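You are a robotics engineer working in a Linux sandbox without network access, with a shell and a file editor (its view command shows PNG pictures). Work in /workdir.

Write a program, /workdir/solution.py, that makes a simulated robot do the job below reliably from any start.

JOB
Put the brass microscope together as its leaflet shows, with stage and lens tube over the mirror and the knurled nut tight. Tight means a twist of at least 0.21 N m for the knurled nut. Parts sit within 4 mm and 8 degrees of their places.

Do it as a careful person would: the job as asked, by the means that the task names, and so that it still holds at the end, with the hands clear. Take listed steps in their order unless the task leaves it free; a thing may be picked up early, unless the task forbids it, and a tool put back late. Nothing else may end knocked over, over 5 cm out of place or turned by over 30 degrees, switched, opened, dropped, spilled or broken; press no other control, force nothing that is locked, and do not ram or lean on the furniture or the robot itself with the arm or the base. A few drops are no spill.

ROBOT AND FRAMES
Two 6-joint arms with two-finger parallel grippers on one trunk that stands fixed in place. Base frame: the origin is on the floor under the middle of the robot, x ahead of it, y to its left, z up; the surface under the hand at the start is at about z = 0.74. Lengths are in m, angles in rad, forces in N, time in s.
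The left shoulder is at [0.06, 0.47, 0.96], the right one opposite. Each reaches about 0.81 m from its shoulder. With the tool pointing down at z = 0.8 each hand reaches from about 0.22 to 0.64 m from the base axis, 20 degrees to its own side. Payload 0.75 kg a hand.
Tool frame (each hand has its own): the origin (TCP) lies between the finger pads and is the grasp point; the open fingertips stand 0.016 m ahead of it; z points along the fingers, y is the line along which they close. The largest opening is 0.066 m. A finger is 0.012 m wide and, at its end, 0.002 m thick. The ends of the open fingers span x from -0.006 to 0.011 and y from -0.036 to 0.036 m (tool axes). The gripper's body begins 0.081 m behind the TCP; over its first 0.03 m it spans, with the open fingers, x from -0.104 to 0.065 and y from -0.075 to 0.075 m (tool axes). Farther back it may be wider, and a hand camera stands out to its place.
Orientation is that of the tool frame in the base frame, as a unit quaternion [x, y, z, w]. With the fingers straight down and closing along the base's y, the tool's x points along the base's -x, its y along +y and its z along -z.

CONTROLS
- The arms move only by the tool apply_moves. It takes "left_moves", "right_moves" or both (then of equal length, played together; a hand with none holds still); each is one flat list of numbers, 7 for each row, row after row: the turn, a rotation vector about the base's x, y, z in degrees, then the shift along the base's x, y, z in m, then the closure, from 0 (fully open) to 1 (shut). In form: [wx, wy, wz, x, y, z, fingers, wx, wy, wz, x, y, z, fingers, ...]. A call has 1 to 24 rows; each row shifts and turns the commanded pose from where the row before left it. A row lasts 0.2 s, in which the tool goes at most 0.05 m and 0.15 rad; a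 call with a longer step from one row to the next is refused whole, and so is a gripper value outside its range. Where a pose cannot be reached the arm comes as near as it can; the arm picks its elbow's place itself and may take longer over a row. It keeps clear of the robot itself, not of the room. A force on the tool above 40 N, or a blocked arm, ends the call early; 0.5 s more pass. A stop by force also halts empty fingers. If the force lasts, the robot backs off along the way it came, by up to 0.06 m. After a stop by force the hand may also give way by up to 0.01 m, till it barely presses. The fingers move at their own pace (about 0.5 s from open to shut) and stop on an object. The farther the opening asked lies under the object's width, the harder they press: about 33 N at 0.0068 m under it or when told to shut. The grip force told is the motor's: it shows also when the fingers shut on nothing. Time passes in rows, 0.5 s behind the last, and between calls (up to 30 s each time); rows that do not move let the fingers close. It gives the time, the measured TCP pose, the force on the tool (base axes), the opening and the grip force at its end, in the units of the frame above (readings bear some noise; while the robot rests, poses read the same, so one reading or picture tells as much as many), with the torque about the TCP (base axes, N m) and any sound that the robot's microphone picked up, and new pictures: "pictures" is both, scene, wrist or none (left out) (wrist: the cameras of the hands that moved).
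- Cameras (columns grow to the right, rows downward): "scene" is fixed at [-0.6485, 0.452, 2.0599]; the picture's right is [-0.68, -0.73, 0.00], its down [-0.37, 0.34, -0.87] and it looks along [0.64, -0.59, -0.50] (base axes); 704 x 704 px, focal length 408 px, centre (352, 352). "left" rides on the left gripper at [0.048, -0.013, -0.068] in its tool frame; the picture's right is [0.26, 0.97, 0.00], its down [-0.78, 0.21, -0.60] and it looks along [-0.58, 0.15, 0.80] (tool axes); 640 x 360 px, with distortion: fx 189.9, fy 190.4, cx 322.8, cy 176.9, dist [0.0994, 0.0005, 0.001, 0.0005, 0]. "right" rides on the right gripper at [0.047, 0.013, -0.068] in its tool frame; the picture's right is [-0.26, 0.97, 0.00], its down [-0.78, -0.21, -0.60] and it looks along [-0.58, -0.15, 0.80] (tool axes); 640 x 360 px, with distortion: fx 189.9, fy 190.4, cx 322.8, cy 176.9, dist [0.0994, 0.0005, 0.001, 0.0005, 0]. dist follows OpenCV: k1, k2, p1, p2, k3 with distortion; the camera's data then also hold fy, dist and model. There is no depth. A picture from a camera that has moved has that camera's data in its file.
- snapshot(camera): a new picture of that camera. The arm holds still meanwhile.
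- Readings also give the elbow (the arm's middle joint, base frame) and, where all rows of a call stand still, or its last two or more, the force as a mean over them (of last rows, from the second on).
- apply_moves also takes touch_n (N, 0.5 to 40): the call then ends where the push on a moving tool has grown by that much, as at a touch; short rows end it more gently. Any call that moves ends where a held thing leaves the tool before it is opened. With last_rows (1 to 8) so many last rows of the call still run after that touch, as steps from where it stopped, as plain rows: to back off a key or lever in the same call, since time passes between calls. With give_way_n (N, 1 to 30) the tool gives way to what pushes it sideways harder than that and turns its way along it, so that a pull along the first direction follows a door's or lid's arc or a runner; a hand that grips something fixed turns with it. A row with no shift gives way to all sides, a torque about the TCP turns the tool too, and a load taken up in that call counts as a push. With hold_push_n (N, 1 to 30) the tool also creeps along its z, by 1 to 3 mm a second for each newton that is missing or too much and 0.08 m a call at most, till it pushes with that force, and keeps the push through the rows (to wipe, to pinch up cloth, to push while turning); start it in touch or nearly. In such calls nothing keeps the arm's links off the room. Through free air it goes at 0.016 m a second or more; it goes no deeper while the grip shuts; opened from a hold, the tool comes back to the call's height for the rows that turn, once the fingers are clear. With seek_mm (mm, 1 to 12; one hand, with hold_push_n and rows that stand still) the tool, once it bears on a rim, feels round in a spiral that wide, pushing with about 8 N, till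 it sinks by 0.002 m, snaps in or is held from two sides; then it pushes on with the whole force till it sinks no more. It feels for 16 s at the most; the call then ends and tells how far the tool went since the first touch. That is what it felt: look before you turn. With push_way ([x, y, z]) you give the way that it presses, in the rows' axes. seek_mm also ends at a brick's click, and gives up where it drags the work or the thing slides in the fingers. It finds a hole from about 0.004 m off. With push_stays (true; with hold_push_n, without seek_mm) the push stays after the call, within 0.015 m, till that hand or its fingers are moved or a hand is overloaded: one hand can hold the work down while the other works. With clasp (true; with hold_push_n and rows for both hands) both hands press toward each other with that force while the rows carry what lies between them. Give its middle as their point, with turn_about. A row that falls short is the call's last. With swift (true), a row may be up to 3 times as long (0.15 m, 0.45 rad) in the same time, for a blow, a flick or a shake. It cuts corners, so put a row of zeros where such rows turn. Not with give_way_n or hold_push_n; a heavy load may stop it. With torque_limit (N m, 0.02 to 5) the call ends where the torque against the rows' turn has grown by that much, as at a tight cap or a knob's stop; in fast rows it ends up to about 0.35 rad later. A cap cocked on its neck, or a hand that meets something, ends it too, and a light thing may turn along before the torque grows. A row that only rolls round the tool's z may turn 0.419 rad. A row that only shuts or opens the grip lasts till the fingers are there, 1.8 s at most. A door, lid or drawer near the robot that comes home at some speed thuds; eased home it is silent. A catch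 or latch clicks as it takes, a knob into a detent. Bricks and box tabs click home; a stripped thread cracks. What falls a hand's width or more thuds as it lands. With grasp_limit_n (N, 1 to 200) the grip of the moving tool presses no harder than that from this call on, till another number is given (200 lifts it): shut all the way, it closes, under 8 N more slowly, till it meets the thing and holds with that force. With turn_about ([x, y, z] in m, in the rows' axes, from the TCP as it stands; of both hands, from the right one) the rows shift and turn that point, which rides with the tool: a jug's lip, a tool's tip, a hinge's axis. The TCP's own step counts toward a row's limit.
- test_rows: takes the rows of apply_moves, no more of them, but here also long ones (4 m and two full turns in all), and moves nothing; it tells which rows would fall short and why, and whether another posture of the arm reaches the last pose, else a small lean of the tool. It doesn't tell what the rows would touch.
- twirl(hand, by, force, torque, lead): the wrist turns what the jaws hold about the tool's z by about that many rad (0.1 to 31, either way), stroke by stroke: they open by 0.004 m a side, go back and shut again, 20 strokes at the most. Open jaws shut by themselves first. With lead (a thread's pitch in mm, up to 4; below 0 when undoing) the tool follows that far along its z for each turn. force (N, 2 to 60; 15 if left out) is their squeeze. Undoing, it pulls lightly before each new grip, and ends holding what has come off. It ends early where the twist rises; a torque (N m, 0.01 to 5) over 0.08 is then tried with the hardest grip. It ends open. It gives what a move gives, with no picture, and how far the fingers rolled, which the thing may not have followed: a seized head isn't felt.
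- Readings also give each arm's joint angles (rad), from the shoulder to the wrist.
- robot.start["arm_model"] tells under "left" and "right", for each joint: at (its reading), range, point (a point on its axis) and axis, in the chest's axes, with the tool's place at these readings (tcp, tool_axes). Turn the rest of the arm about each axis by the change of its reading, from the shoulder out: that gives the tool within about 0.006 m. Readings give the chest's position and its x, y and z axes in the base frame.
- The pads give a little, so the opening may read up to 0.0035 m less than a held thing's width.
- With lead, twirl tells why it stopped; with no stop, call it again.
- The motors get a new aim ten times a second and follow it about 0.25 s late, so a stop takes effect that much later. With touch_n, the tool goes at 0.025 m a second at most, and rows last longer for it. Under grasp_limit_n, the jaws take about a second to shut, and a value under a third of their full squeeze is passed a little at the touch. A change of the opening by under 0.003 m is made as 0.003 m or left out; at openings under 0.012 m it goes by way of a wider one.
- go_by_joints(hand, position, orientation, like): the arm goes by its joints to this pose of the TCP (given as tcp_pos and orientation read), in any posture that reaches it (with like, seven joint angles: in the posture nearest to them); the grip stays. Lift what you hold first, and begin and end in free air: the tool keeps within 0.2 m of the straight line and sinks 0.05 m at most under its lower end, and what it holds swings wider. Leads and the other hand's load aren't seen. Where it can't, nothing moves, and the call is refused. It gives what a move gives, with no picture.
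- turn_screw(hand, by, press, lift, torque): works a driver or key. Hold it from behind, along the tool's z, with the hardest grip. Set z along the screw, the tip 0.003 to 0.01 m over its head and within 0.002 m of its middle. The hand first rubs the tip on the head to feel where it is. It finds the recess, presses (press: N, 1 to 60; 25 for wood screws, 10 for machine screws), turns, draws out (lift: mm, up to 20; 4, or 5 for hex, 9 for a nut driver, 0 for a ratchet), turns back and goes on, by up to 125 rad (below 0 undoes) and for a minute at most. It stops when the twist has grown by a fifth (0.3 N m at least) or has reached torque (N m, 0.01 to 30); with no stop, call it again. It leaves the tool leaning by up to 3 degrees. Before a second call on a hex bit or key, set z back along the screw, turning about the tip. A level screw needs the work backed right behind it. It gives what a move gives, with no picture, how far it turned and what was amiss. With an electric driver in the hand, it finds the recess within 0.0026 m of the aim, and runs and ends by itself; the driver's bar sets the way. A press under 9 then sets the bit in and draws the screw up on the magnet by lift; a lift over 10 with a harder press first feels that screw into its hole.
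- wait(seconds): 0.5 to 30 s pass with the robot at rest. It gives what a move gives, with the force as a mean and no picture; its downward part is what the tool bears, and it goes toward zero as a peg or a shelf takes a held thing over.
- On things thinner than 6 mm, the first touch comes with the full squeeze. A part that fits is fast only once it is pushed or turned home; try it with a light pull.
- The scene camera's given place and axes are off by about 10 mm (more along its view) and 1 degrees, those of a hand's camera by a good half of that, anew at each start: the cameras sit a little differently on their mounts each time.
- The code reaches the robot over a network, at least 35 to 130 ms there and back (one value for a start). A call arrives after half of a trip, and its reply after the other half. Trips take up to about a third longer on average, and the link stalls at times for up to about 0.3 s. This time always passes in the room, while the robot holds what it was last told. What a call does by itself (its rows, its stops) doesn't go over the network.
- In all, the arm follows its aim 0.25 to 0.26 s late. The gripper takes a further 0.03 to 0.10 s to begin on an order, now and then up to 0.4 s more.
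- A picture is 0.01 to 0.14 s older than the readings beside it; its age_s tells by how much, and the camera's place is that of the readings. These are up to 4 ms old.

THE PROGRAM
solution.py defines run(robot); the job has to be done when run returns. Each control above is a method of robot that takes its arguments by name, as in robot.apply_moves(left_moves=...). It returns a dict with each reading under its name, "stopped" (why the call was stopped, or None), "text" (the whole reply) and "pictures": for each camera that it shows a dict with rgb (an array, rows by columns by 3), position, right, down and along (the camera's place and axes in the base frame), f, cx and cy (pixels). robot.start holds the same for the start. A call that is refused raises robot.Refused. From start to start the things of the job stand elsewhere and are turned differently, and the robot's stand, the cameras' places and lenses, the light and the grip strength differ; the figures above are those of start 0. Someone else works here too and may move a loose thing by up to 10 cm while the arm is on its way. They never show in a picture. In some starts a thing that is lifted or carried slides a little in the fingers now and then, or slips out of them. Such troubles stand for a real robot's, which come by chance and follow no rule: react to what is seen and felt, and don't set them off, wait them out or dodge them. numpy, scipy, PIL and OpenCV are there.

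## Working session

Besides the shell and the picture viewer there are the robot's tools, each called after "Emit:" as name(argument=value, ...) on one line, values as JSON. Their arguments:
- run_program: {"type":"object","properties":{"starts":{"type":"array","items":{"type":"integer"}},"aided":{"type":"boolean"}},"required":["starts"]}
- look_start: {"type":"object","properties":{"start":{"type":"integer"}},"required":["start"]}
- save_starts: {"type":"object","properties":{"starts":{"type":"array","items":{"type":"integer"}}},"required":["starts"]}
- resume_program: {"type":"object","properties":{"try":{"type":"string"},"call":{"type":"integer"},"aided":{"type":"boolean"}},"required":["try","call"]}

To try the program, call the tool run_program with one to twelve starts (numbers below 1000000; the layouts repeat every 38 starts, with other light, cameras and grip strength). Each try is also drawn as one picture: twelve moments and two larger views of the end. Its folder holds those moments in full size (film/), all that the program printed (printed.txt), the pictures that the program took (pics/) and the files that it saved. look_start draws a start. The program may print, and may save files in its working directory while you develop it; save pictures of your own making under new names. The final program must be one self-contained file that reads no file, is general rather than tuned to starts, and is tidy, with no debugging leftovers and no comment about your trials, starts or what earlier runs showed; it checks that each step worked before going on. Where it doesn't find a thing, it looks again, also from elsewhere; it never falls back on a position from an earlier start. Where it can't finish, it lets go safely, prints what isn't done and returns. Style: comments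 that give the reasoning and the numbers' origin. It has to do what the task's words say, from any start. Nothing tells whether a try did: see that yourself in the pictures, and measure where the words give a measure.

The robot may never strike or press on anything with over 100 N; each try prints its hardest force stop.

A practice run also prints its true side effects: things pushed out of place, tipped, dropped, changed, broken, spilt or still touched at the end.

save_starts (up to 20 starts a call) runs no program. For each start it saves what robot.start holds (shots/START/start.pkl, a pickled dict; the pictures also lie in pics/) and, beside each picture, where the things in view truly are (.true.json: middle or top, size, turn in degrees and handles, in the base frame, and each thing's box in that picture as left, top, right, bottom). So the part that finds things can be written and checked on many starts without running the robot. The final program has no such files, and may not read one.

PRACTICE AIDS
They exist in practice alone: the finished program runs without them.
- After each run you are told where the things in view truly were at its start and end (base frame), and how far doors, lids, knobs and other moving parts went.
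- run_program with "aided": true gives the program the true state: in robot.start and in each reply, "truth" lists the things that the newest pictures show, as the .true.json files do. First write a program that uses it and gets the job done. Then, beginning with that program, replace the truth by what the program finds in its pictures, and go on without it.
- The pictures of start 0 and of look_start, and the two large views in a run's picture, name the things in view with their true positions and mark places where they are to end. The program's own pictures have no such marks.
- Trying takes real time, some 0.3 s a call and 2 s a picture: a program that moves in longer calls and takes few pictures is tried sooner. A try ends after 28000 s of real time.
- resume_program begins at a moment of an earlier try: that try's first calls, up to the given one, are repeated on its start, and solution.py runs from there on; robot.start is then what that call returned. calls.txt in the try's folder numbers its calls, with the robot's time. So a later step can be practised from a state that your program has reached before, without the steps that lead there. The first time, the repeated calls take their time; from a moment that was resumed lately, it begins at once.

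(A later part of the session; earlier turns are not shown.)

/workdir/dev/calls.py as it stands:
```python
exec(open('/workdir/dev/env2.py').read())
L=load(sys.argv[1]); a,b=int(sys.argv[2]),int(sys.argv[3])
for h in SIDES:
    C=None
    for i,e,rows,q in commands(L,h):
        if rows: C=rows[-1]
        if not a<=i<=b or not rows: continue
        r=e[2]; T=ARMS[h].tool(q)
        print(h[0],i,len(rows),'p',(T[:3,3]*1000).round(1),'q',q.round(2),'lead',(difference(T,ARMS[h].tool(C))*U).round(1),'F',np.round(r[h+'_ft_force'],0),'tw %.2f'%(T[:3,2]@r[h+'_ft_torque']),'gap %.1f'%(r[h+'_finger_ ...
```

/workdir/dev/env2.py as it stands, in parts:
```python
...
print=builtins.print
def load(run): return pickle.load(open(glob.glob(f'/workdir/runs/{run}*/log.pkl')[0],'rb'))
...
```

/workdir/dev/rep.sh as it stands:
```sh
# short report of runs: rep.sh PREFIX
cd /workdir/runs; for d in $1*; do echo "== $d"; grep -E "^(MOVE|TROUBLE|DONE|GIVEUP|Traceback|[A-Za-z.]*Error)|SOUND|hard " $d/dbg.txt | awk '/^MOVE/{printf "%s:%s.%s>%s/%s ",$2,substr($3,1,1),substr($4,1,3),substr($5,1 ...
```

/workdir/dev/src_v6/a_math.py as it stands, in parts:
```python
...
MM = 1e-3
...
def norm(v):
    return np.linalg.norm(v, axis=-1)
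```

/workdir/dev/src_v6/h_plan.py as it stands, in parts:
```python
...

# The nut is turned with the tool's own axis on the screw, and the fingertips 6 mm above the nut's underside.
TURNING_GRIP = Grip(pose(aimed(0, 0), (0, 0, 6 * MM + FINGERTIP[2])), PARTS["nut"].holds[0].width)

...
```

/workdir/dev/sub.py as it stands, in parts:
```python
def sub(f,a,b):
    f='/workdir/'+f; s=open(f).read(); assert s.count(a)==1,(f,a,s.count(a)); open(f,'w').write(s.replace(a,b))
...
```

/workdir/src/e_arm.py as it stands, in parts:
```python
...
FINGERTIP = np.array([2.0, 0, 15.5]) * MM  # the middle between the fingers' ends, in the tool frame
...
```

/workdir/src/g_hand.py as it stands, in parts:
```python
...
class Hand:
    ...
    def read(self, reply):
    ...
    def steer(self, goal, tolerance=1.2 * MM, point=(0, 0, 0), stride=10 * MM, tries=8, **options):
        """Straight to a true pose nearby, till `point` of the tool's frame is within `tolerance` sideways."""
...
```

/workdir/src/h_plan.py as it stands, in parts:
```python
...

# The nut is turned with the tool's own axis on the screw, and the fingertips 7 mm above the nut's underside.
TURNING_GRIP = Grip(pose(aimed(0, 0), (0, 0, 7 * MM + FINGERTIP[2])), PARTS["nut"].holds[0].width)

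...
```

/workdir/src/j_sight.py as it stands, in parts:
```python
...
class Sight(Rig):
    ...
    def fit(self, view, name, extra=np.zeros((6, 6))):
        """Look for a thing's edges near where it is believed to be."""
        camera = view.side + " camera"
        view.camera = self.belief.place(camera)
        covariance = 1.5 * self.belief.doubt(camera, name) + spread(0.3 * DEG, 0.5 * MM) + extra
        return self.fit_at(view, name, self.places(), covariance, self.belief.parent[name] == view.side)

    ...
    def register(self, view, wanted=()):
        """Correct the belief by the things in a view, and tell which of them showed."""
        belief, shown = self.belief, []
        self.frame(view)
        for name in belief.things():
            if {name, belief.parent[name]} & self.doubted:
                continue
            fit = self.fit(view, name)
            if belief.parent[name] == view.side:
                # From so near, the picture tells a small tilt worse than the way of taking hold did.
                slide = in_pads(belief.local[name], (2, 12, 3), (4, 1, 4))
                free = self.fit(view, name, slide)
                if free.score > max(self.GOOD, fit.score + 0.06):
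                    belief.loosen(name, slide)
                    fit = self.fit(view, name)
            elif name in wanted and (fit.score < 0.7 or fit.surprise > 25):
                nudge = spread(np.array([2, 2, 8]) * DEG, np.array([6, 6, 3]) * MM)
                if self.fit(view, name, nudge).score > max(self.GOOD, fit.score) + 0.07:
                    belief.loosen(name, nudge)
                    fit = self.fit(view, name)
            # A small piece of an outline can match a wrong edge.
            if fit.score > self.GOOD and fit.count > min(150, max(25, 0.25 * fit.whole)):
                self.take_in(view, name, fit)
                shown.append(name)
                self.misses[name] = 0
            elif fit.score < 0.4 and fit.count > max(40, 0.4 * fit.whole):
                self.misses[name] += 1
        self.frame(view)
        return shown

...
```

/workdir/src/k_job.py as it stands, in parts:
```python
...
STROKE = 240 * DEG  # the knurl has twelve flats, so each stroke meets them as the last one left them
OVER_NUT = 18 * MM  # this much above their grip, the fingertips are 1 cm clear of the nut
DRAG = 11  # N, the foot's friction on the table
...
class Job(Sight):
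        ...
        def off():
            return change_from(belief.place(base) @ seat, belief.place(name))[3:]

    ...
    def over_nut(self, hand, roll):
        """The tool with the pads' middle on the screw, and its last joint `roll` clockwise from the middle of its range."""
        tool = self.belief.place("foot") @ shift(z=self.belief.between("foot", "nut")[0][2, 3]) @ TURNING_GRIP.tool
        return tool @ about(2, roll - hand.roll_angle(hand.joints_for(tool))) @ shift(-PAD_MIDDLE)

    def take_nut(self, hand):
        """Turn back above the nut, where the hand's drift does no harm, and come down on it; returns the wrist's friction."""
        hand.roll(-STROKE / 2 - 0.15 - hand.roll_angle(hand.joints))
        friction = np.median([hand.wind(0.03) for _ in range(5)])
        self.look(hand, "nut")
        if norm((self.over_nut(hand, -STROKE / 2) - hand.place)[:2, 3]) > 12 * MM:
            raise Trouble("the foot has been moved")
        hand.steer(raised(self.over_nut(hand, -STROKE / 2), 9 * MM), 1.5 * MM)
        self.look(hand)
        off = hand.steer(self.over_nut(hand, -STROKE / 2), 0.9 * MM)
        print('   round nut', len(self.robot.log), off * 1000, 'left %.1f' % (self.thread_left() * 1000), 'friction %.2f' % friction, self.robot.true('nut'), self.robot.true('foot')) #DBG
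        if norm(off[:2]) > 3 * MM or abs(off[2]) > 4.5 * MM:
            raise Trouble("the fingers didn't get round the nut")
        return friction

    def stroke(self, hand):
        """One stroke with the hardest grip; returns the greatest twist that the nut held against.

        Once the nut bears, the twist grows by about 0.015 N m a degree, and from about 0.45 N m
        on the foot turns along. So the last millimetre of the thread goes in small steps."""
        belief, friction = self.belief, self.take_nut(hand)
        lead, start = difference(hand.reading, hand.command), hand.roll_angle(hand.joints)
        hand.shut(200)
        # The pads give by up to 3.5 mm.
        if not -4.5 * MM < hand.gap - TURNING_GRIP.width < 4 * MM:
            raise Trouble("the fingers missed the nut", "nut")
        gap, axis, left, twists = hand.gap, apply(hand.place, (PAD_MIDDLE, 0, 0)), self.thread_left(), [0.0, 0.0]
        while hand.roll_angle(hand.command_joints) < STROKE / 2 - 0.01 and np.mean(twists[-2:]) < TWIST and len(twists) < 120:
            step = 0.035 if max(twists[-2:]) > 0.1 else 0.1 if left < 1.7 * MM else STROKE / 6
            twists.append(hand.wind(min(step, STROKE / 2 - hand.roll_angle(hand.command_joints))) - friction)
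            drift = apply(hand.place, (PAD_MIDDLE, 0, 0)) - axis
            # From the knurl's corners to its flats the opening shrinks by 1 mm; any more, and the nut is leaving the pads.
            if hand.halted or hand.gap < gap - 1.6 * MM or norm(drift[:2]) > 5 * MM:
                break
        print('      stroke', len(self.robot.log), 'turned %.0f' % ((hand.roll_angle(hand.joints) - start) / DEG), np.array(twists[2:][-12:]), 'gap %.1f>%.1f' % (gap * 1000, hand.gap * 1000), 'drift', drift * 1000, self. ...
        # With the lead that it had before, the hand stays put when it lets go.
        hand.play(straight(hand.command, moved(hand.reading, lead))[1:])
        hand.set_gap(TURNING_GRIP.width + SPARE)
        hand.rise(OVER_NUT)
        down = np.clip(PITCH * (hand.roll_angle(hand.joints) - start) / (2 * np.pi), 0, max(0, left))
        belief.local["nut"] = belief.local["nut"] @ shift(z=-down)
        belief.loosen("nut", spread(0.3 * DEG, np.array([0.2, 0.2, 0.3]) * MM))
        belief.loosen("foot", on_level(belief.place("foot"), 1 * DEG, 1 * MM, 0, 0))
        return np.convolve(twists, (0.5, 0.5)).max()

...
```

Emit:
run_program(starts=[9,7], aided=true)

```text
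start 9: the program ran to its end; ended at 1130 s after 869 calls; force stops 0; side effects: none; picture: runs/025_start9/film.png
truly, at the start (base frame, m): swivel mirror middle [0.341, 0.02, 0.784], turned -101.0 degrees; microscope stage middle [0.471, 0.344, 0.749], turned -142.0 degrees; brass column middle [0.347, 0.241, 0.757], turned -155.0 degrees; microscope arm middle [0.639, 0.229, 0.752], turned -106.0 degrees; lens tube middle [0.537, 0.014, 0.795], turned 31.0 degrees; black eyepiece middle [0.478, 0.223, 0.756], turned 6.0 degrees; knurled nut middle [0.324, -0.152, 0.747], turned 75.0 degrees; optics block middle [0.392, -0.005, 0.757], turned -116.0 degrees; microscope foot middle [0.513, 0.135, 0.814], turned -90.0 degrees; green plug middle [0.319, -0.257, 0.747], turned 0.0 degrees; yellow plug middle [0.369, -0.302, 0.747], turned 0.0 degrees; red plug middle [0.474, -0.247, 0.747], turned 0.0 degrees; blue plug middle [0.424, -0.307, 0.747], turned 0.0 degrees
truly, at the end (base frame, m): swivel mirror middle [0.44, 0.137, 0.77], turned -89.0 degrees; microscope stage middle [0.46, 0.138, 0.813], turned -89.0 degrees; brass column middle [0.499, 0.138, 0.839], turned 132.0 degrees; microscope arm middle [0.468, 0.138, 0.868], turned -89.0 degrees; lens tube middle [0.44, 0.137, 0.879], turned 17.0 degrees; black eyepiece middle [0.44, 0.137, 0.931], turned -142.0 degrees; knurled nut middle [0.5, 0.139, 0.881], turned 89.0 degrees; yellow plug middle [0.369, -0.302, 0.747], turned 0.0 degrees; green plug middle [0.319, -0.257, 0.747], turned 0.0 degrees; blue plug middle [0.424, -0.307, 0.747], turned 0.0 degrees; red plug middle [0.474, -0.247, 0.747], turned 0.0 degrees; telegraph set middle [0.622, -0.515, 0.813], turned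 -90.0 degrees
DONE 869

start 7: the program ran to its end; ended at 1144 s after 859 calls; force stops 0; side effects: none; picture: runs/025_start7/film.png
truly, at the start (base frame, m): swivel mirror middle [0.464, -0.192, 0.784], turned -81.0 degrees; microscope stage middle [0.56, -0.005, 0.749], turned -104.0 degrees; brass column middle [0.294, -0.019, 0.757], turned -28.0 degrees; microscope arm middle [0.56, 0.12, 0.752], turned -64.0 degrees; lens tube middle [0.272, -0.302, 0.795], turned 28.0 degrees; black eyepiece middle [0.292, -0.077, 0.756], turned -22.0 degrees; knurled nut middle [0.368, -0.242, 0.747], turned -6.0 degrees; red plug middle [0.374, -0.397, 0.747], turned 0.0 degrees; green plug middle [0.219, -0.407, 0.747], turned 0.0 degrees; blue plug middle [0.324, -0.457, 0.747], turned 0.0 degrees; yellow plug middle [0.269, -0.452, 0.747], turned 0.0 degrees; optics block middle [0.519, -0.198, 0.757], turned -96.0 degrees; microscope foot middle [0.413, -0.015, 0.814], turned -90.0 degrees
truly, at the end (base frame, m): swivel mirror middle [0.374, -0.088, 0.77], turned -91.0 degrees; microscope stage middle [0.394, -0.087, 0.813], turned -88.0 degrees; brass column middle [0.434, -0.085, 0.839], turned -38.0 degrees; microscope arm middle [0.402, -0.087, 0.868], turned -88.0 degrees; lens tube middle [0.374, -0.088, 0.879], turned 40.0 degrees; black eyepiece middle [0.374, -0.088, 0.931], turned -23.0 degrees; knurled nut middle [0.434, -0.085, 0.881], turned -11.0 degrees; yellow plug middle [0.269, -0.452, 0.747], turned 0.0 degrees; blue plug middle [0.324, -0.457, 0.747], turned 0.0 degrees; green plug middle [0.219, -0.407, 0.747], turned 0.0 degrees; red plug middle [0.374, -0.397, 0.747], turned 0.0 degrees; telegraph set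 middle [0.522, -0.665, 0.813], turned -90.0 degrees; optics block middle [0.518, -0.198, 0.757], turned -96.0 degrees
DONE 859
```

```bash
cd /workdir && sh dev/rep.sh 025; grep -hE "round nut|stroke|INSPECT|^ (sta|col|arm|nut|tub|eye)" runs/025_start9/dbg.txt | cut -c1-260; grep -hE "round nut|stroke|INSPECT|^ (sta|col|arm|nut|tub|eye)" runs/025_start7/dbg.txt | cut -c1-260; ls runs/025_start9
```

```text
== 025_start7
44:r.sta>t/45 79:r.foo>t/25 114:r.mir>s/15 173:r.sta>s/0 249:r.col>s/0 307:l.arm>t/20 342:r.arm>s/0 392:r.nut>s/0 725:r.tub>s/0 805:r.eye>s/5 
  DONE 859 cpu 62.3873053
== 025_start9
46:l.foo>t/20 86:l.mir>s/15 146:l.sta>s/5 210:l.col>s/5 263:l.arm>s/25 
  TROUBLE 285 the foot isn't where it was [foot [0.457, 0.137, 0.814] -89 t0]
306:l.arm>s/25 337:l.nut>s/30 
  TROUBLE 494 the fingers didn't get round the nut
771:l.tub>s/30 823:l.eye>s/0 
  DONE 869 cpu 56.547967638
   round nut 407 [ 0.74 -0.3   0.37] left 8.1 friction 0.06 [nut [0.5, 0.139, 0.889] 121 t0] [foot [0.458, 0.137, 0.814] -88 t0]
      stroke 415 turned 240 [0.02 0.03 0.01 0.   0.04 0.01] gap 29.0>28.5 drift [ 1.21  2.62 -1.03] [nut [0.5, 0.139, 0.888] -115 t0] [foot [0.458, 0.137, 0.814] -88 t0]
   round nut 433 [-0.05 -0.23 -0.2 ] left 7.1 friction 0.05 [nut [0.5, 0.139, 0.888] -114 t0] [foot [0.458, 0.137, 0.814] -88 t0]
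      stroke 441 turned 240 [0.01 0.02 0.03 0.03 0.05 0.04] gap 28.3>28.3 drift [ 1.48  2.48 -0.99] [nut [0.5, 0.139, 0.887] 10 t0] [foot [0.458, 0.137, 0.814] -88 t0]
   round nut 461 [-0.08 -0.02 -0.94] left 6.3 friction 0.05 [nut [0.5, 0.139, 0.887] 10 t0] [foot [0.458, 0.137, 0.814] -88 t0]
      stroke 469 turned 239 [ 0.03  0.03 -0.01 -0.    0.05  0.03] gap 28.3>28.3 drift [ 1.31  1.82 -0.49] [nut [0.5, 0.139, 0.887] 131 t0] [foot [0.458, 0.137, 0.814] -88 t0]
   round nut 494 [ 0.36 -0.71  5.14] left 5.4 friction 0.04 [nut [0.5, 0.139, 0.887] 131 t0] [foot [0.458, 0.137, 0.814] -88 t0]
   round nut 527 [-0.8   1.28 -3.41] left 5.7 friction 0.06 [nut [0.5, 0.139, 0.887] 131 t0] [foot [0.458, 0.137, 0.814] -88 t0]
      stroke 535 turned 240 [-0.01  0.01 -0.02  0.06  0.01  0.03] gap 28.3>28.3 drift [-0.77 -0.68 -0.1 ] [nut [0.5, 0.139, 0.886] -109 t0] [foot [0.457, 0.138, 0.814] -88 t0]
   round nut 559 [-0.02  0.44 -1.59] left 4.8 friction 0.06 [nut [0.5, 0.139, 0.886] -109 t0] [foot [0.457, 0.138, 0.814] -88 t0]
      stroke 567 turned 240 [ 0.04  0.    0.01  0.02 -0.    0.04] gap 28.3>28.3 drift [ 0.33  0.16 -0.94] [nut [0.5, 0.139, 0.885] 11 t0] [foot [0.457, 0.138, 0.814] -88 t0]
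   round nut 586 [-0.06  0.36 -0.57] left 3.9 friction 0.06 [nut [0.5, 0.139, 0.885] 10 t0] [foot [0.457, 0.138, 0.814] -88 t0]
      stroke 594 turned 239 [ 0.03  0.04  0.01  0.03 -0.01  0.05] gap 28.3>28.3 drift [ 0.66  1.07 -1.03] [nut [0.5, 0.139, 0.884] 131 t0] [foot [0.457, 0.138, 0.814] -88 t0]
   round nut 617 [-0.27  0.06 -0.97] left 3.1 friction 0.04 [nut [0.5, 0.139, 0.884] 131 t0] [foot [0.457, 0.138, 0.814] -88 t0]
      stroke 625 turned 240 [0.04 0.05 0.01 0.01 0.06 0.03] gap 28.3>28.3 drift [ 0.33  0.48 -0.99] [nut [0.5, 0.139, 0.883] -109 t0] [foot [0.457, 0.138, 0.814] -88 t0]
   round nut 652 [-0.32  0.04 -1.27] left 2.3 friction 0.08 [nut [0.5, 0.139, 0.883] -109 t0] [foot [0.457, 0.138, 0.814] -88 t0]
      stroke 660 turned 240 [ 0.03 -0.01  0.01 -0.03  0.    0.01] gap 28.3>28.3 drift [ 0.36  0.4  -1.24] [nut [0.5, 0.139, 0.882] 11 t0] [foot [0.457, 0.138, 0.814] -88 t0]
   round nut 680 [-0.05 -0.58  0.61] left 1.6 friction 0.04 [nut [0.5, 0.139, 0.882] 11 t0] [foot [0.457, 0.138, 0.814] -88 t0]
      stroke 726 turned 239 [0.07 0.03 0.07 0.07 0.11 0.05 0.06 0.08 0.06 0.09 0.07 0.07] gap 28.3>28.3 drift [ 1.04  1.55 -0.84] [nut [0.5, 0.139, 0.882] 131 t0] [foot [0.457, 0.137, 0.814] -89 t0]
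   round nut 748 [-0.05 -0.62 -1.41] left 0.6 friction 0.04 [nut [0.5, 0.139, 0.882] 131 t0] [foot [0.457, 0.137, 0.814] -89 t0]
      stroke 761 turned 43 [ 0.04  0.09  0.07  0.09 -0.    0.18  0.22  0.24  0.28  0.31  0.39] gap 28.3>28.3 drift [-0.92  0.   -0.13] [nut [0.5, 0.139, 0.881] 89 t0] [foot [0.457, 0.137, 0.814] -89 t0]
INSPECT 869 mir [-1.06 -1.8   0.91  1.3  -0.22  0.03]
 sta [ 0.67  0.31 -0.16  0.5  -0.22  0.85]
 col [  1.72   2.42 105.03  -0.49   0.32   0.77]
 arm [ 0.37 -0.22 -0.81 -0.46  0.49  0.66]
 nut [   1.02    0.54 -134.71   -0.13    0.03   -6.87]
 tub [  0.14   0.06 165.07  -0.44  -0.2    1.73]
 eye [ 0.07  1.13 30.29 -0.8  -0.23  2.41]
   round nut 459 [-0.79  0.17 -0.62] left 7.9 friction 0.08 [nut [0.436, -0.089, 0.889] 3 t0] [foot [0.394, -0.088, 0.814] -91 t0]
      stroke 467 turned 239 [0.01 0.02 0.03 0.02 0.04 0.02] gap 29.0>29.0 drift [ 1.17 -0.89  0.02] [nut [0.436, -0.089, 0.888] 123 t0] [foot [0.394, -0.088, 0.814] -91 t0]
   round nut 484 [-0.1   0.47 -1.87] left 7.2 friction 0.09 [nut [0.436, -0.089, 0.888] 123 t0] [foot [0.394, -0.088, 0.814] -91 t0]
      stroke 492 turned 239 [ 0.05  0.05  0.01  0.05 -0.    0.  ] gap 29.0>29.0 drift [-0.76 -0.43 -0.65] [nut [0.436, -0.089, 0.887] -117 t0] [foot [0.394, -0.088, 0.814] -91 t0]
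   round nut 514 [-0.19 -0.87 -1.05] left 6.4 friction 0.08 [nut [0.436, -0.089, 0.887] -117 t0] [foot [0.394, -0.088, 0.814] -91 t0]
      stroke 522 turned 240 [0.04 0.04 0.03 0.09 0.04 0.01] gap 29.0>29.0 drift [-1.74  0.68 -0.61] [nut [0.436, -0.089, 0.886] 3 t0] [foot [0.394, -0.088, 0.814] -91 t0]
   round nut 544 [-0.05  0.44 -1.32] left 5.8 friction 0.07 [nut [0.436, -0.089, 0.886] 2 t0] [foot [0.394, -0.088, 0.814] -91 t0]
      stroke 554 turned 240 [0.04 0.05 0.11 0.05 0.07 0.05 0.05 0.05] gap 28.9>28.9 drift [-1.17  0.2  -0.68] [nut [0.436, -0.089, 0.886] 121 t0] [foot [0.394, -0.088, 0.814] -90 t0]
   round nut 574 [-0.39  0.38 -1.78] left 5.0 friction 0.07 [nut [0.436, -0.089, 0.886] 121 t0] [foot [0.394, -0.088, 0.814] -90 t0]
      stroke 582 turned 240 [0.02 0.01 0.06 0.01 0.04 0.06] gap 28.9>28.7 drift [-0.37  0.12 -0.54] [nut [0.436, -0.089, 0.885] -120 t0] [foot [0.394, -0.089, 0.814] -90 t0]
   round nut 598 [-0.73  0.41 -2.8 ] left 4.2 friction 0.07 [nut [0.436, -0.089, 0.885] -121 t0] [foot [0.394, -0.089, 0.814] -90 t0]
      stroke 606 turned 240 [0.04 0.04 0.06 0.04 0.04 0.06] gap 28.7>28.6 drift [-0.4  -1.66 -0.54] [nut [0.436, -0.089, 0.884] -2 t0] [foot [0.394, -0.089, 0.814] -90 t0]
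   round nut 625 [0.17 0.79 0.96] left 3.4 friction 0.07 [nut [0.436, -0.089, 0.884] -3 t0] [foot [0.394, -0.089, 0.814] -90 t0]
      stroke 634 turned 240 [0.03 0.02 0.02 0.07 0.03 0.07 0.02] gap 28.5>28.5 drift [-1.08 -0.09 -0.93] [nut [0.436, -0.089, 0.883] 116 t0] [foot [0.394, -0.089, 0.814] -90 t0]
   round nut 651 [-0.16  0.61 -3.12] left 2.5 friction 0.10 [nut [0.436, -0.089, 0.883] 116 t0] [foot [0.394, -0.089, 0.814] -90 t0]
      stroke 659 turned 240 [ 0.08  0.   -0.    0.02  0.01  0.01] gap 28.5>28.5 drift [-0.21 -0.35 -0.68] [nut [0.437, -0.089, 0.882] -124 t0] [foot [0.394, -0.089, 0.814] -90 t0]
   round nut 682 [-0.43  0.47 -0.33] left 1.8 friction 0.08 [nut [0.437, -0.089, 0.882] -125 t0] [foot [0.394, -0.089, 0.814] -90 t0]
      stroke 691 turned 240 [0.06 0.04 0.04 0.04 0.09 0.16 0.18] gap 28.5>28.5 drift [-0.81 -0.14 -0.39] [nut [0.437, -0.089, 0.881] -5 t0] [foot [0.394, -0.089, 0.814] -90 t0]
   round nut 709 [-0.1  -0.04  0.43] left 0.7 friction 0.07 [nut [0.437, -0.089, 0.881] -5 t0] [foot [0.394, -0.089, 0.814] -90 t0]
      stroke 715 turned 11 [0.27 0.29 0.33 0.37] gap 28.5>28.5 drift [-0.19  0.28  0.1 ] [nut [0.437, -0.089, 0.881] -13 t0] [foot [0.394, -0.089, 0.814] -90 t0]
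INSPECT 859 mir [ 0.63 -0.96 -0.59  0.86  0.12  0.9 ]
 sta [ 0.4   0.44  0.85  0.57 -0.73  0.01]
 col [  2.13  -0.02 165.05  -0.12   0.32   0.91]
 arm [-0.11  0.97  0.89 -0.04 -0.26  0.58]
 nut [  -1.23    1.02 -165.06   -0.04   -0.4    -7.31]
 tub [   0.52   -0.41 -165.6     0.61    1.13    0.16]
 eye [  0.07  -0.64 179.12  -0.39   1.41   0.93]
calls.txt
dbg.txt
film
film.png
fits.pkl
log.pkl
pics
printed.txt
solution.py
states.pkl
```

View /workdir/runs/025_start9/film.png

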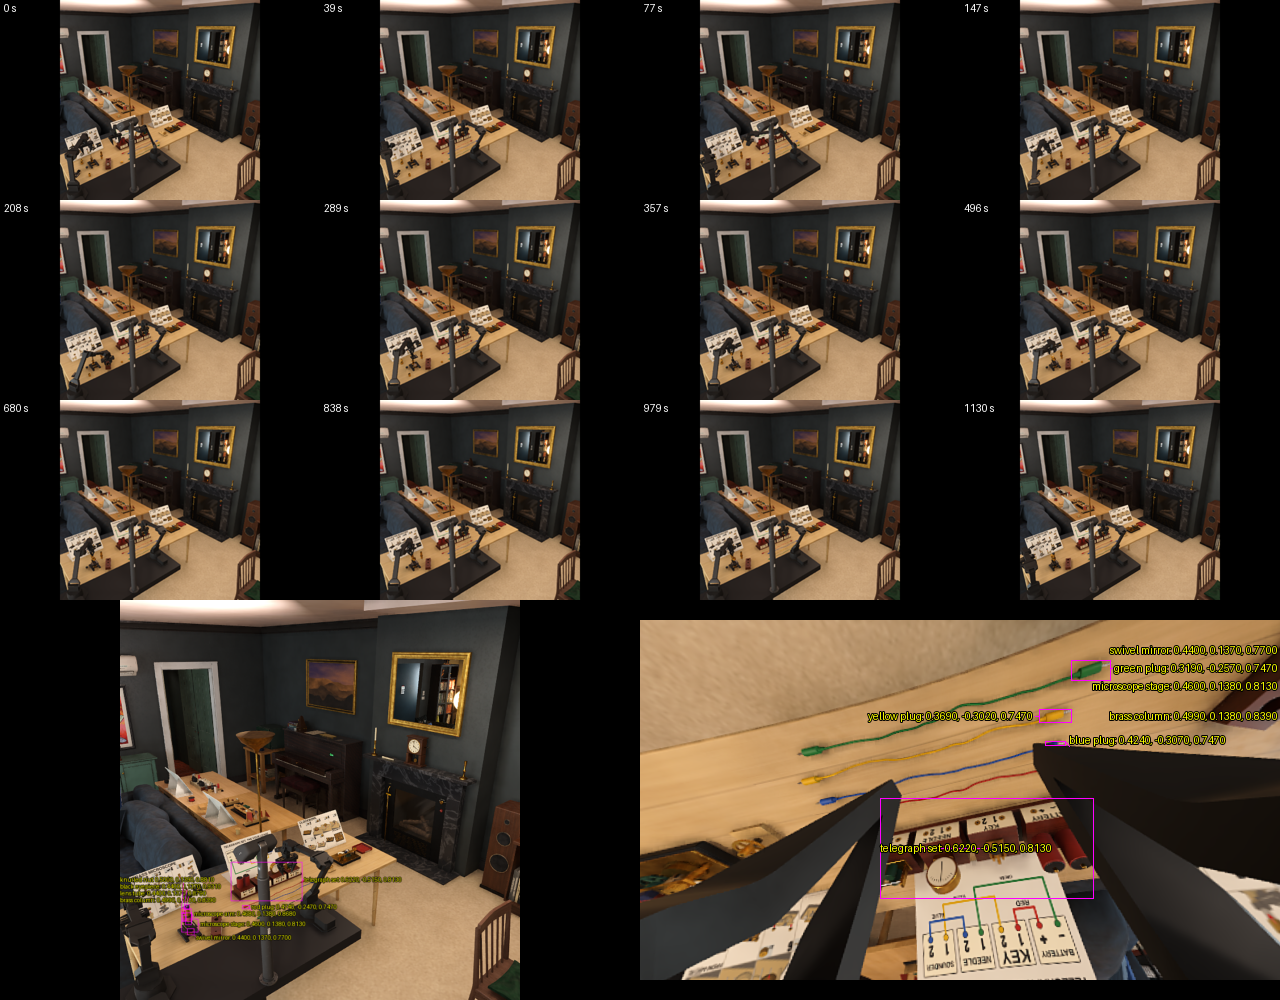

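```bash
cd /workdir && export OMP_NUM_THREADS=1 OPENBLAS_NUM_THREADS=1; python3 dev/calls.py 025_start9 470 495 | cut -c1-200; cat dev/over.py; python3 - <<'E'
exec(open('/workdir/dev/env2.py').read())
L=load('025_start9')
print([t for t in L[770][2]['truth'] if 'nut' in t['name']])
F=pickle.load(open('runs/025_start9/fits.pkl','rb'))
for f in F:
    if 280<=f[0]<=286: print(f[0],f[1],f[2],len(f[3]),'%.2f %.1f'%f[5:7],f[7])
E
```

```text
l 470 2 p [498.9 136.8 901.3] q [ 0.62  0.8   0.85  0.08  1.52 -2.1 ] lead [-1.3 -2.4 -0.1  1.2 -4.5  4.4] F [-7.  4. -0.] tw -0.03 gap 45.3   
l 471 4 p [499.7 136.2 908.4] q [ 0.62  0.8   0.83  0.08  1.54 -2.09] lead [-2.1 -3.5 -0.2  1.4 -4.6 16.7] F [ 5. -2. -1.] tw 0.05 gap 45.3   
l 472 2 p [498.5 136.9 911.6] q [ 0.62  0.8   0.83  0.07  1.55 -2.1 ] lead [-2.2 -3.5 -0.1  1.9 -4.8 19.1] F [ 3. -2. -2.] tw 0.05 gap 45.3   
l 473 2 p [498.8 136.7 918.7] q [ 0.62  0.8   0.81  0.07  1.57 -2.09] lead [-2.1 -3.4 -0.   1.8 -4.6 19.1] F [ 2. -0. -1.] tw 0.05 gap 45.3   
l 474 12 p [500.4 137.3 934.4] q [0.63 0.75 0.84 0.04 1.54 2.25] lead [-2.1 -0.4  0.1  0.2 -5.2  3.4] F [-8.  6. -2.] tw 0.05 gap 45.3   
l 475 2 p [500.5 137.2 934.1] q [0.63 0.75 0.83 0.04 1.54 2.23] lead [-2.1 -0.5 -0.7  0.2 -5.1  3.7] F [-8.  6. -2.] tw -0.04 gap 45.3   
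l 476 2 p [500.5 137.1 934.1] q [0.63 0.76 0.83 0.04 1.55 2.2 ] lead [-2.2 -0.6 -0.5  0.3 -5.   3.7] F [-2.  1. -0.] tw -0.06 gap 45.3   
l 477 2 p [500.5 137.  934.1] q [0.63 0.75 0.83 0.05 1.54 2.17] lead [-2.  -0.4 -0.7  0.3 -4.9  3.7] F [-3.  3. -1.] tw -0.04 gap 45.3   
l 478 2 p [500.4 136.9 930.8] q [0.63 0.75 0.84 0.05 1.53 2.14] lead [-2.1 -0.5 -0.6  0.5 -4.8  7. ] F [-6.  5. -2.] tw -0.05 gap 45.3   
l 479 2 p [500.9 136.2 929.7] q [0.63 0.75 0.85 0.05 1.52 2.11] lead [-1.9 -0.3 -0.8  0.1 -4.1  8.1] F [ 6. -4.  1.] tw -0.02 gap 45.3   
l 480 1 p [500.8 136.2 929.7] q [0.63 0.75 0.84 0.05 1.52 2.11] lead [-2.  -0.4 -0.8  0.2 -4.1  8.1] F [ 5. -4.  1.] tw -0.04 gap 45.3 P  
l 481 5 p [501.1 136.7 914.3] q [0.64 0.77 0.87 0.03 1.5  2.1 ] lead [-1.4  0.4 -0.5 -0.8 -3.1 -0. ] F [ 1. -0.  2.] tw -0.06 gap 45.3   
l 482 1 p [500.6 139.3 904.6] q [0.64 0.77 0.9  0.01 1.47 2.09] lead [-1.6 -0.3 -0.9 -0.8 -3.9  5. ] F [ 3. -3.  1.] tw -0.03 gap 45.3   
l 483 4 p [499.9 139.4 909.5] q [0.64 0.76 0.9  0.01 1.47 2.09] lead [-2.9 -1.6 -0.8  0.7 -5.1 19.4] F [ 1. -0. -3.] tw -0.02 gap 45.3   
l 484 1 p [500.  139.3 909.8] q [0.64 0.76 0.9  0.01 1.47 2.09] lead [-2.9 -1.6 -0.8  0.6 -5.  19.1] F [ 1. -0. -2.] tw -0.09 gap 45.3 P  
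l 485 5 p [500.5 139.1 899. ] q [0.64 0.76 0.94 0.01 1.42 2.09] lead [-2.  -0.2 -0.8 -0.6 -4.4  8.2] F [ 5. -3.  1.] tw -0.05 gap 45.3   
l 486 1 p [499.8 139.4 899.2] q [0.64 0.76 0.94 0.01 1.43 2.09] lead [-2.2 -0.3 -0.7 -0.1 -4.8 10.4] F [ 0. -1. -1.] tw -0.03 gap 45.3   
l 487 1 p [498.1 140.4 899.4] q [0.64 0.76 0.94 0.01 1.44 2.09] lead [-2.6 -0.7 -0.5  1.9 -6.1 12.5] F [-2.  2. -2.] tw -0.08 gap 45.3   
l 488 1 p [500.2 137.1 907.2] q [0.64 0.76 0.91 0.01 1.45 2.09] lead [-2.2 -0.7 -0.3  1.3 -3.8  6.8] F [-6.  4. -0.] tw -0.06 gap 45.3   
l 489 1 p [502.8 136.6 907. ] q [0.64 0.76 0.91 0.01 1.44 2.09] lead [-1.9 -0.1 -0.2 -1.3 -2.   3.6] F [ 2. -1.  1.] tw 0.03 gap 45.3   
l 490 1 p [499.8 138.9 899. ] q [0.64 0.76 0.94 0.01 1.42 2.09] lead [-2.  -0.2  0.  -0.  -2.6  8.5] F [ 5. -3.  2.] tw 0.01 gap 45.3   
l 491 1 p [497.9 140.3 898.4] q [0.64 0.76 0.94 0.01 1.44 2.09] lead [-2.4 -0.7 -0.1  2.2 -3.9 11.4] F [-3.  2. -2.] tw 0.05 gap 45.3   
l 492 4 p [499.5 139.1 907.5] q [0.64 0.74 0.94 0.01 1.43 2.09] lead [-2.9 -1.4 -0.1  3.3 -4.4 19.6] F [ 0.  0. -3.] tw 0.01 gap 45.3   
l 493 4 p [500.6 138.3 907.6] q [0.64 0.74 0.94 0.01 1.42 2.09] lead [-1.6  0.5 -0.2  1.7 -2.9  1.5] F [-2.  2.  1.] tw -0.01 gap 45.3   
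l 494 2 p [500.1 138.4 906.7] q [0.64 0.74 0.94 0.01 1.43 2.09] lead [-1.7  0.3 -0.2  2.2 -3.   2.4] F [-5.  3.  0.] tw 0.02 gap 53.1   
l 495 4 p [500.4 138.2 911.6] q [0.64 0.74 0.92 0.01 1.45 2.09] lead [-2.7 -1.  -0.2  2.7 -3.5 16.9] F [ 3. -2. -2.] tw 0.04 gap 53.1   
# usage: over.py out cols scale x0 y0 x1 y1 run:call[r] ...   (fitted outline points: green hit, red miss)
exec(open('/workdir/dev/env2.py').read())
out,cols,scale=sys.argv[1],int(sys.argv[2]),float(sys.argv[3]); x0,y0,x1,y1=map(int,sys.argv[4:8]); ims=[]; cache={}
for a in sys.argv[8:]:
    run,a=a.split(':')
    if run not in cache: cache={run:(load(run),pickle.load(open(glob.glob(f'/workdir/runs/{run}*/fits.pkl')[0],'rb')))}
    L,F=cache[run]
    raw=a.endswith('r'); i=int(a.rstrip('r'))
    while not L[i][2].get('pictures'): i-=1
    for side,p in L[i][2]['pictures'].items():
        im=cv2.resize(p['rgb'][y0:y1,x0:x1,::-1],None,fx=scale,fy=scale,interpolation=cv2.INTER_CUBIC if scale>=1 else cv2.INTER_AREA); last={}
        for n,s,name,px,hit,score,sur,extra in F:
            if n==i and s==side and not extra: last[name]=(px,hit,score)
        for name,(px,hit,score) in last.items():
            if not raw:
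                for (u,v),h in zip(px,hit): cv2.circle(im,(int((u-x0+.5)*scale),int((v-y0+.5)*scale)),1 if scale>1.1 else 0,(0,255,0) if h>0.4 else (0,0,255),-1)
        cv2.putText(im,f'{run[-3:]} {i} {side[0]} {L[i][3]} '+' '.join(f'{n[:3]} {v[2]:.2f}' for n,v in last.items()),(3,14),0,0.45,(0,255,255),1); ims.append(im)
tile(ims,cols,out)
[{'name': 'knurled nut', 'centre': [0.5, 0.139, 0.881], 'size': [0.03, 0.03, 0.015], 'yaw': 89.0, 'tilt': 0, 'foot_top_z': [0.874, 0.889]}]
281 left foot 73 0.82 0.4 False
281 left stage 62 0.82 0.3 False
281 left column 14 0.90 0.8 False
281 left arm 529 0.88 0.2 False
281 left arm 529 0.88 0.0 True
281 left tube 256 0.84 1.5 False
284 left foot 48 0.93 0.8 False
284 left stage 74 0.80 1.0 False
284 left arm 531 0.87 0.2 False
284 left arm 529 0.87 0.0 True
284 left tube 314 0.85 0.2 False
```

```bash
cd /workdir && cat > /tmp/ed2.py <<'E'
exec(open('/workdir/dev/sub.py').read())
sub('src/h_plan.py','fingertips 7 mm above','fingertips 6 mm above')
sub('src/h_plan.py','(0, 0, 7 * MM + FINGERTIP[2])','(0, 0, 6 * MM + FINGERTIP[2])')
sub('src/k_job.py','off = hand.steer(self.over_nut(hand, -STROKE / 2), 0.9 * MM)','off = hand.steer(self.over_nut(hand, -STROKE / 2))')
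sub('src/k_job.py','if norm(off[:2]) > 3 * MM or abs(off[2]) > 4.5 * MM:','if norm(off[:2]) > 3 * MM or not -4 * MM < off[2] < 5.5 * MM:')
sub('src/k_job.py','OVER_NUT = 18 * MM','OVER_NUT = 19 * MM')
sub('src/k_job.py','step = 0.035 if max(twists[-2:]) > 0.1 else','step = 0.035 if max(twists[-2:]) > 0.12 else')
sub('src/j_sight.py','''            # A small piece of an outline can match a wrong edge.
            if fit.score > self.GOOD and fit.count > min(150, max(25, 0.25 * fit.whole)):
''','''            # A small piece of an outline can match a wrong edge, so it has to be clear and just where it is expected.
            enough = 25 if fit.score > 0.75 and fit.surprise < 5 else np.clip(0.25 * fit.whole, 25, 150)
            if fit.score > self.GOOD and fit.count > enough:
''')
E
python3 /tmp/ed2.py && sh dev/build.sh; du -sh runs; df -h /workdir | tail -1
```

```text
2354 solution.py
2.7G	runs
/dev/vda        252G  4.6G   77G   6% /
```

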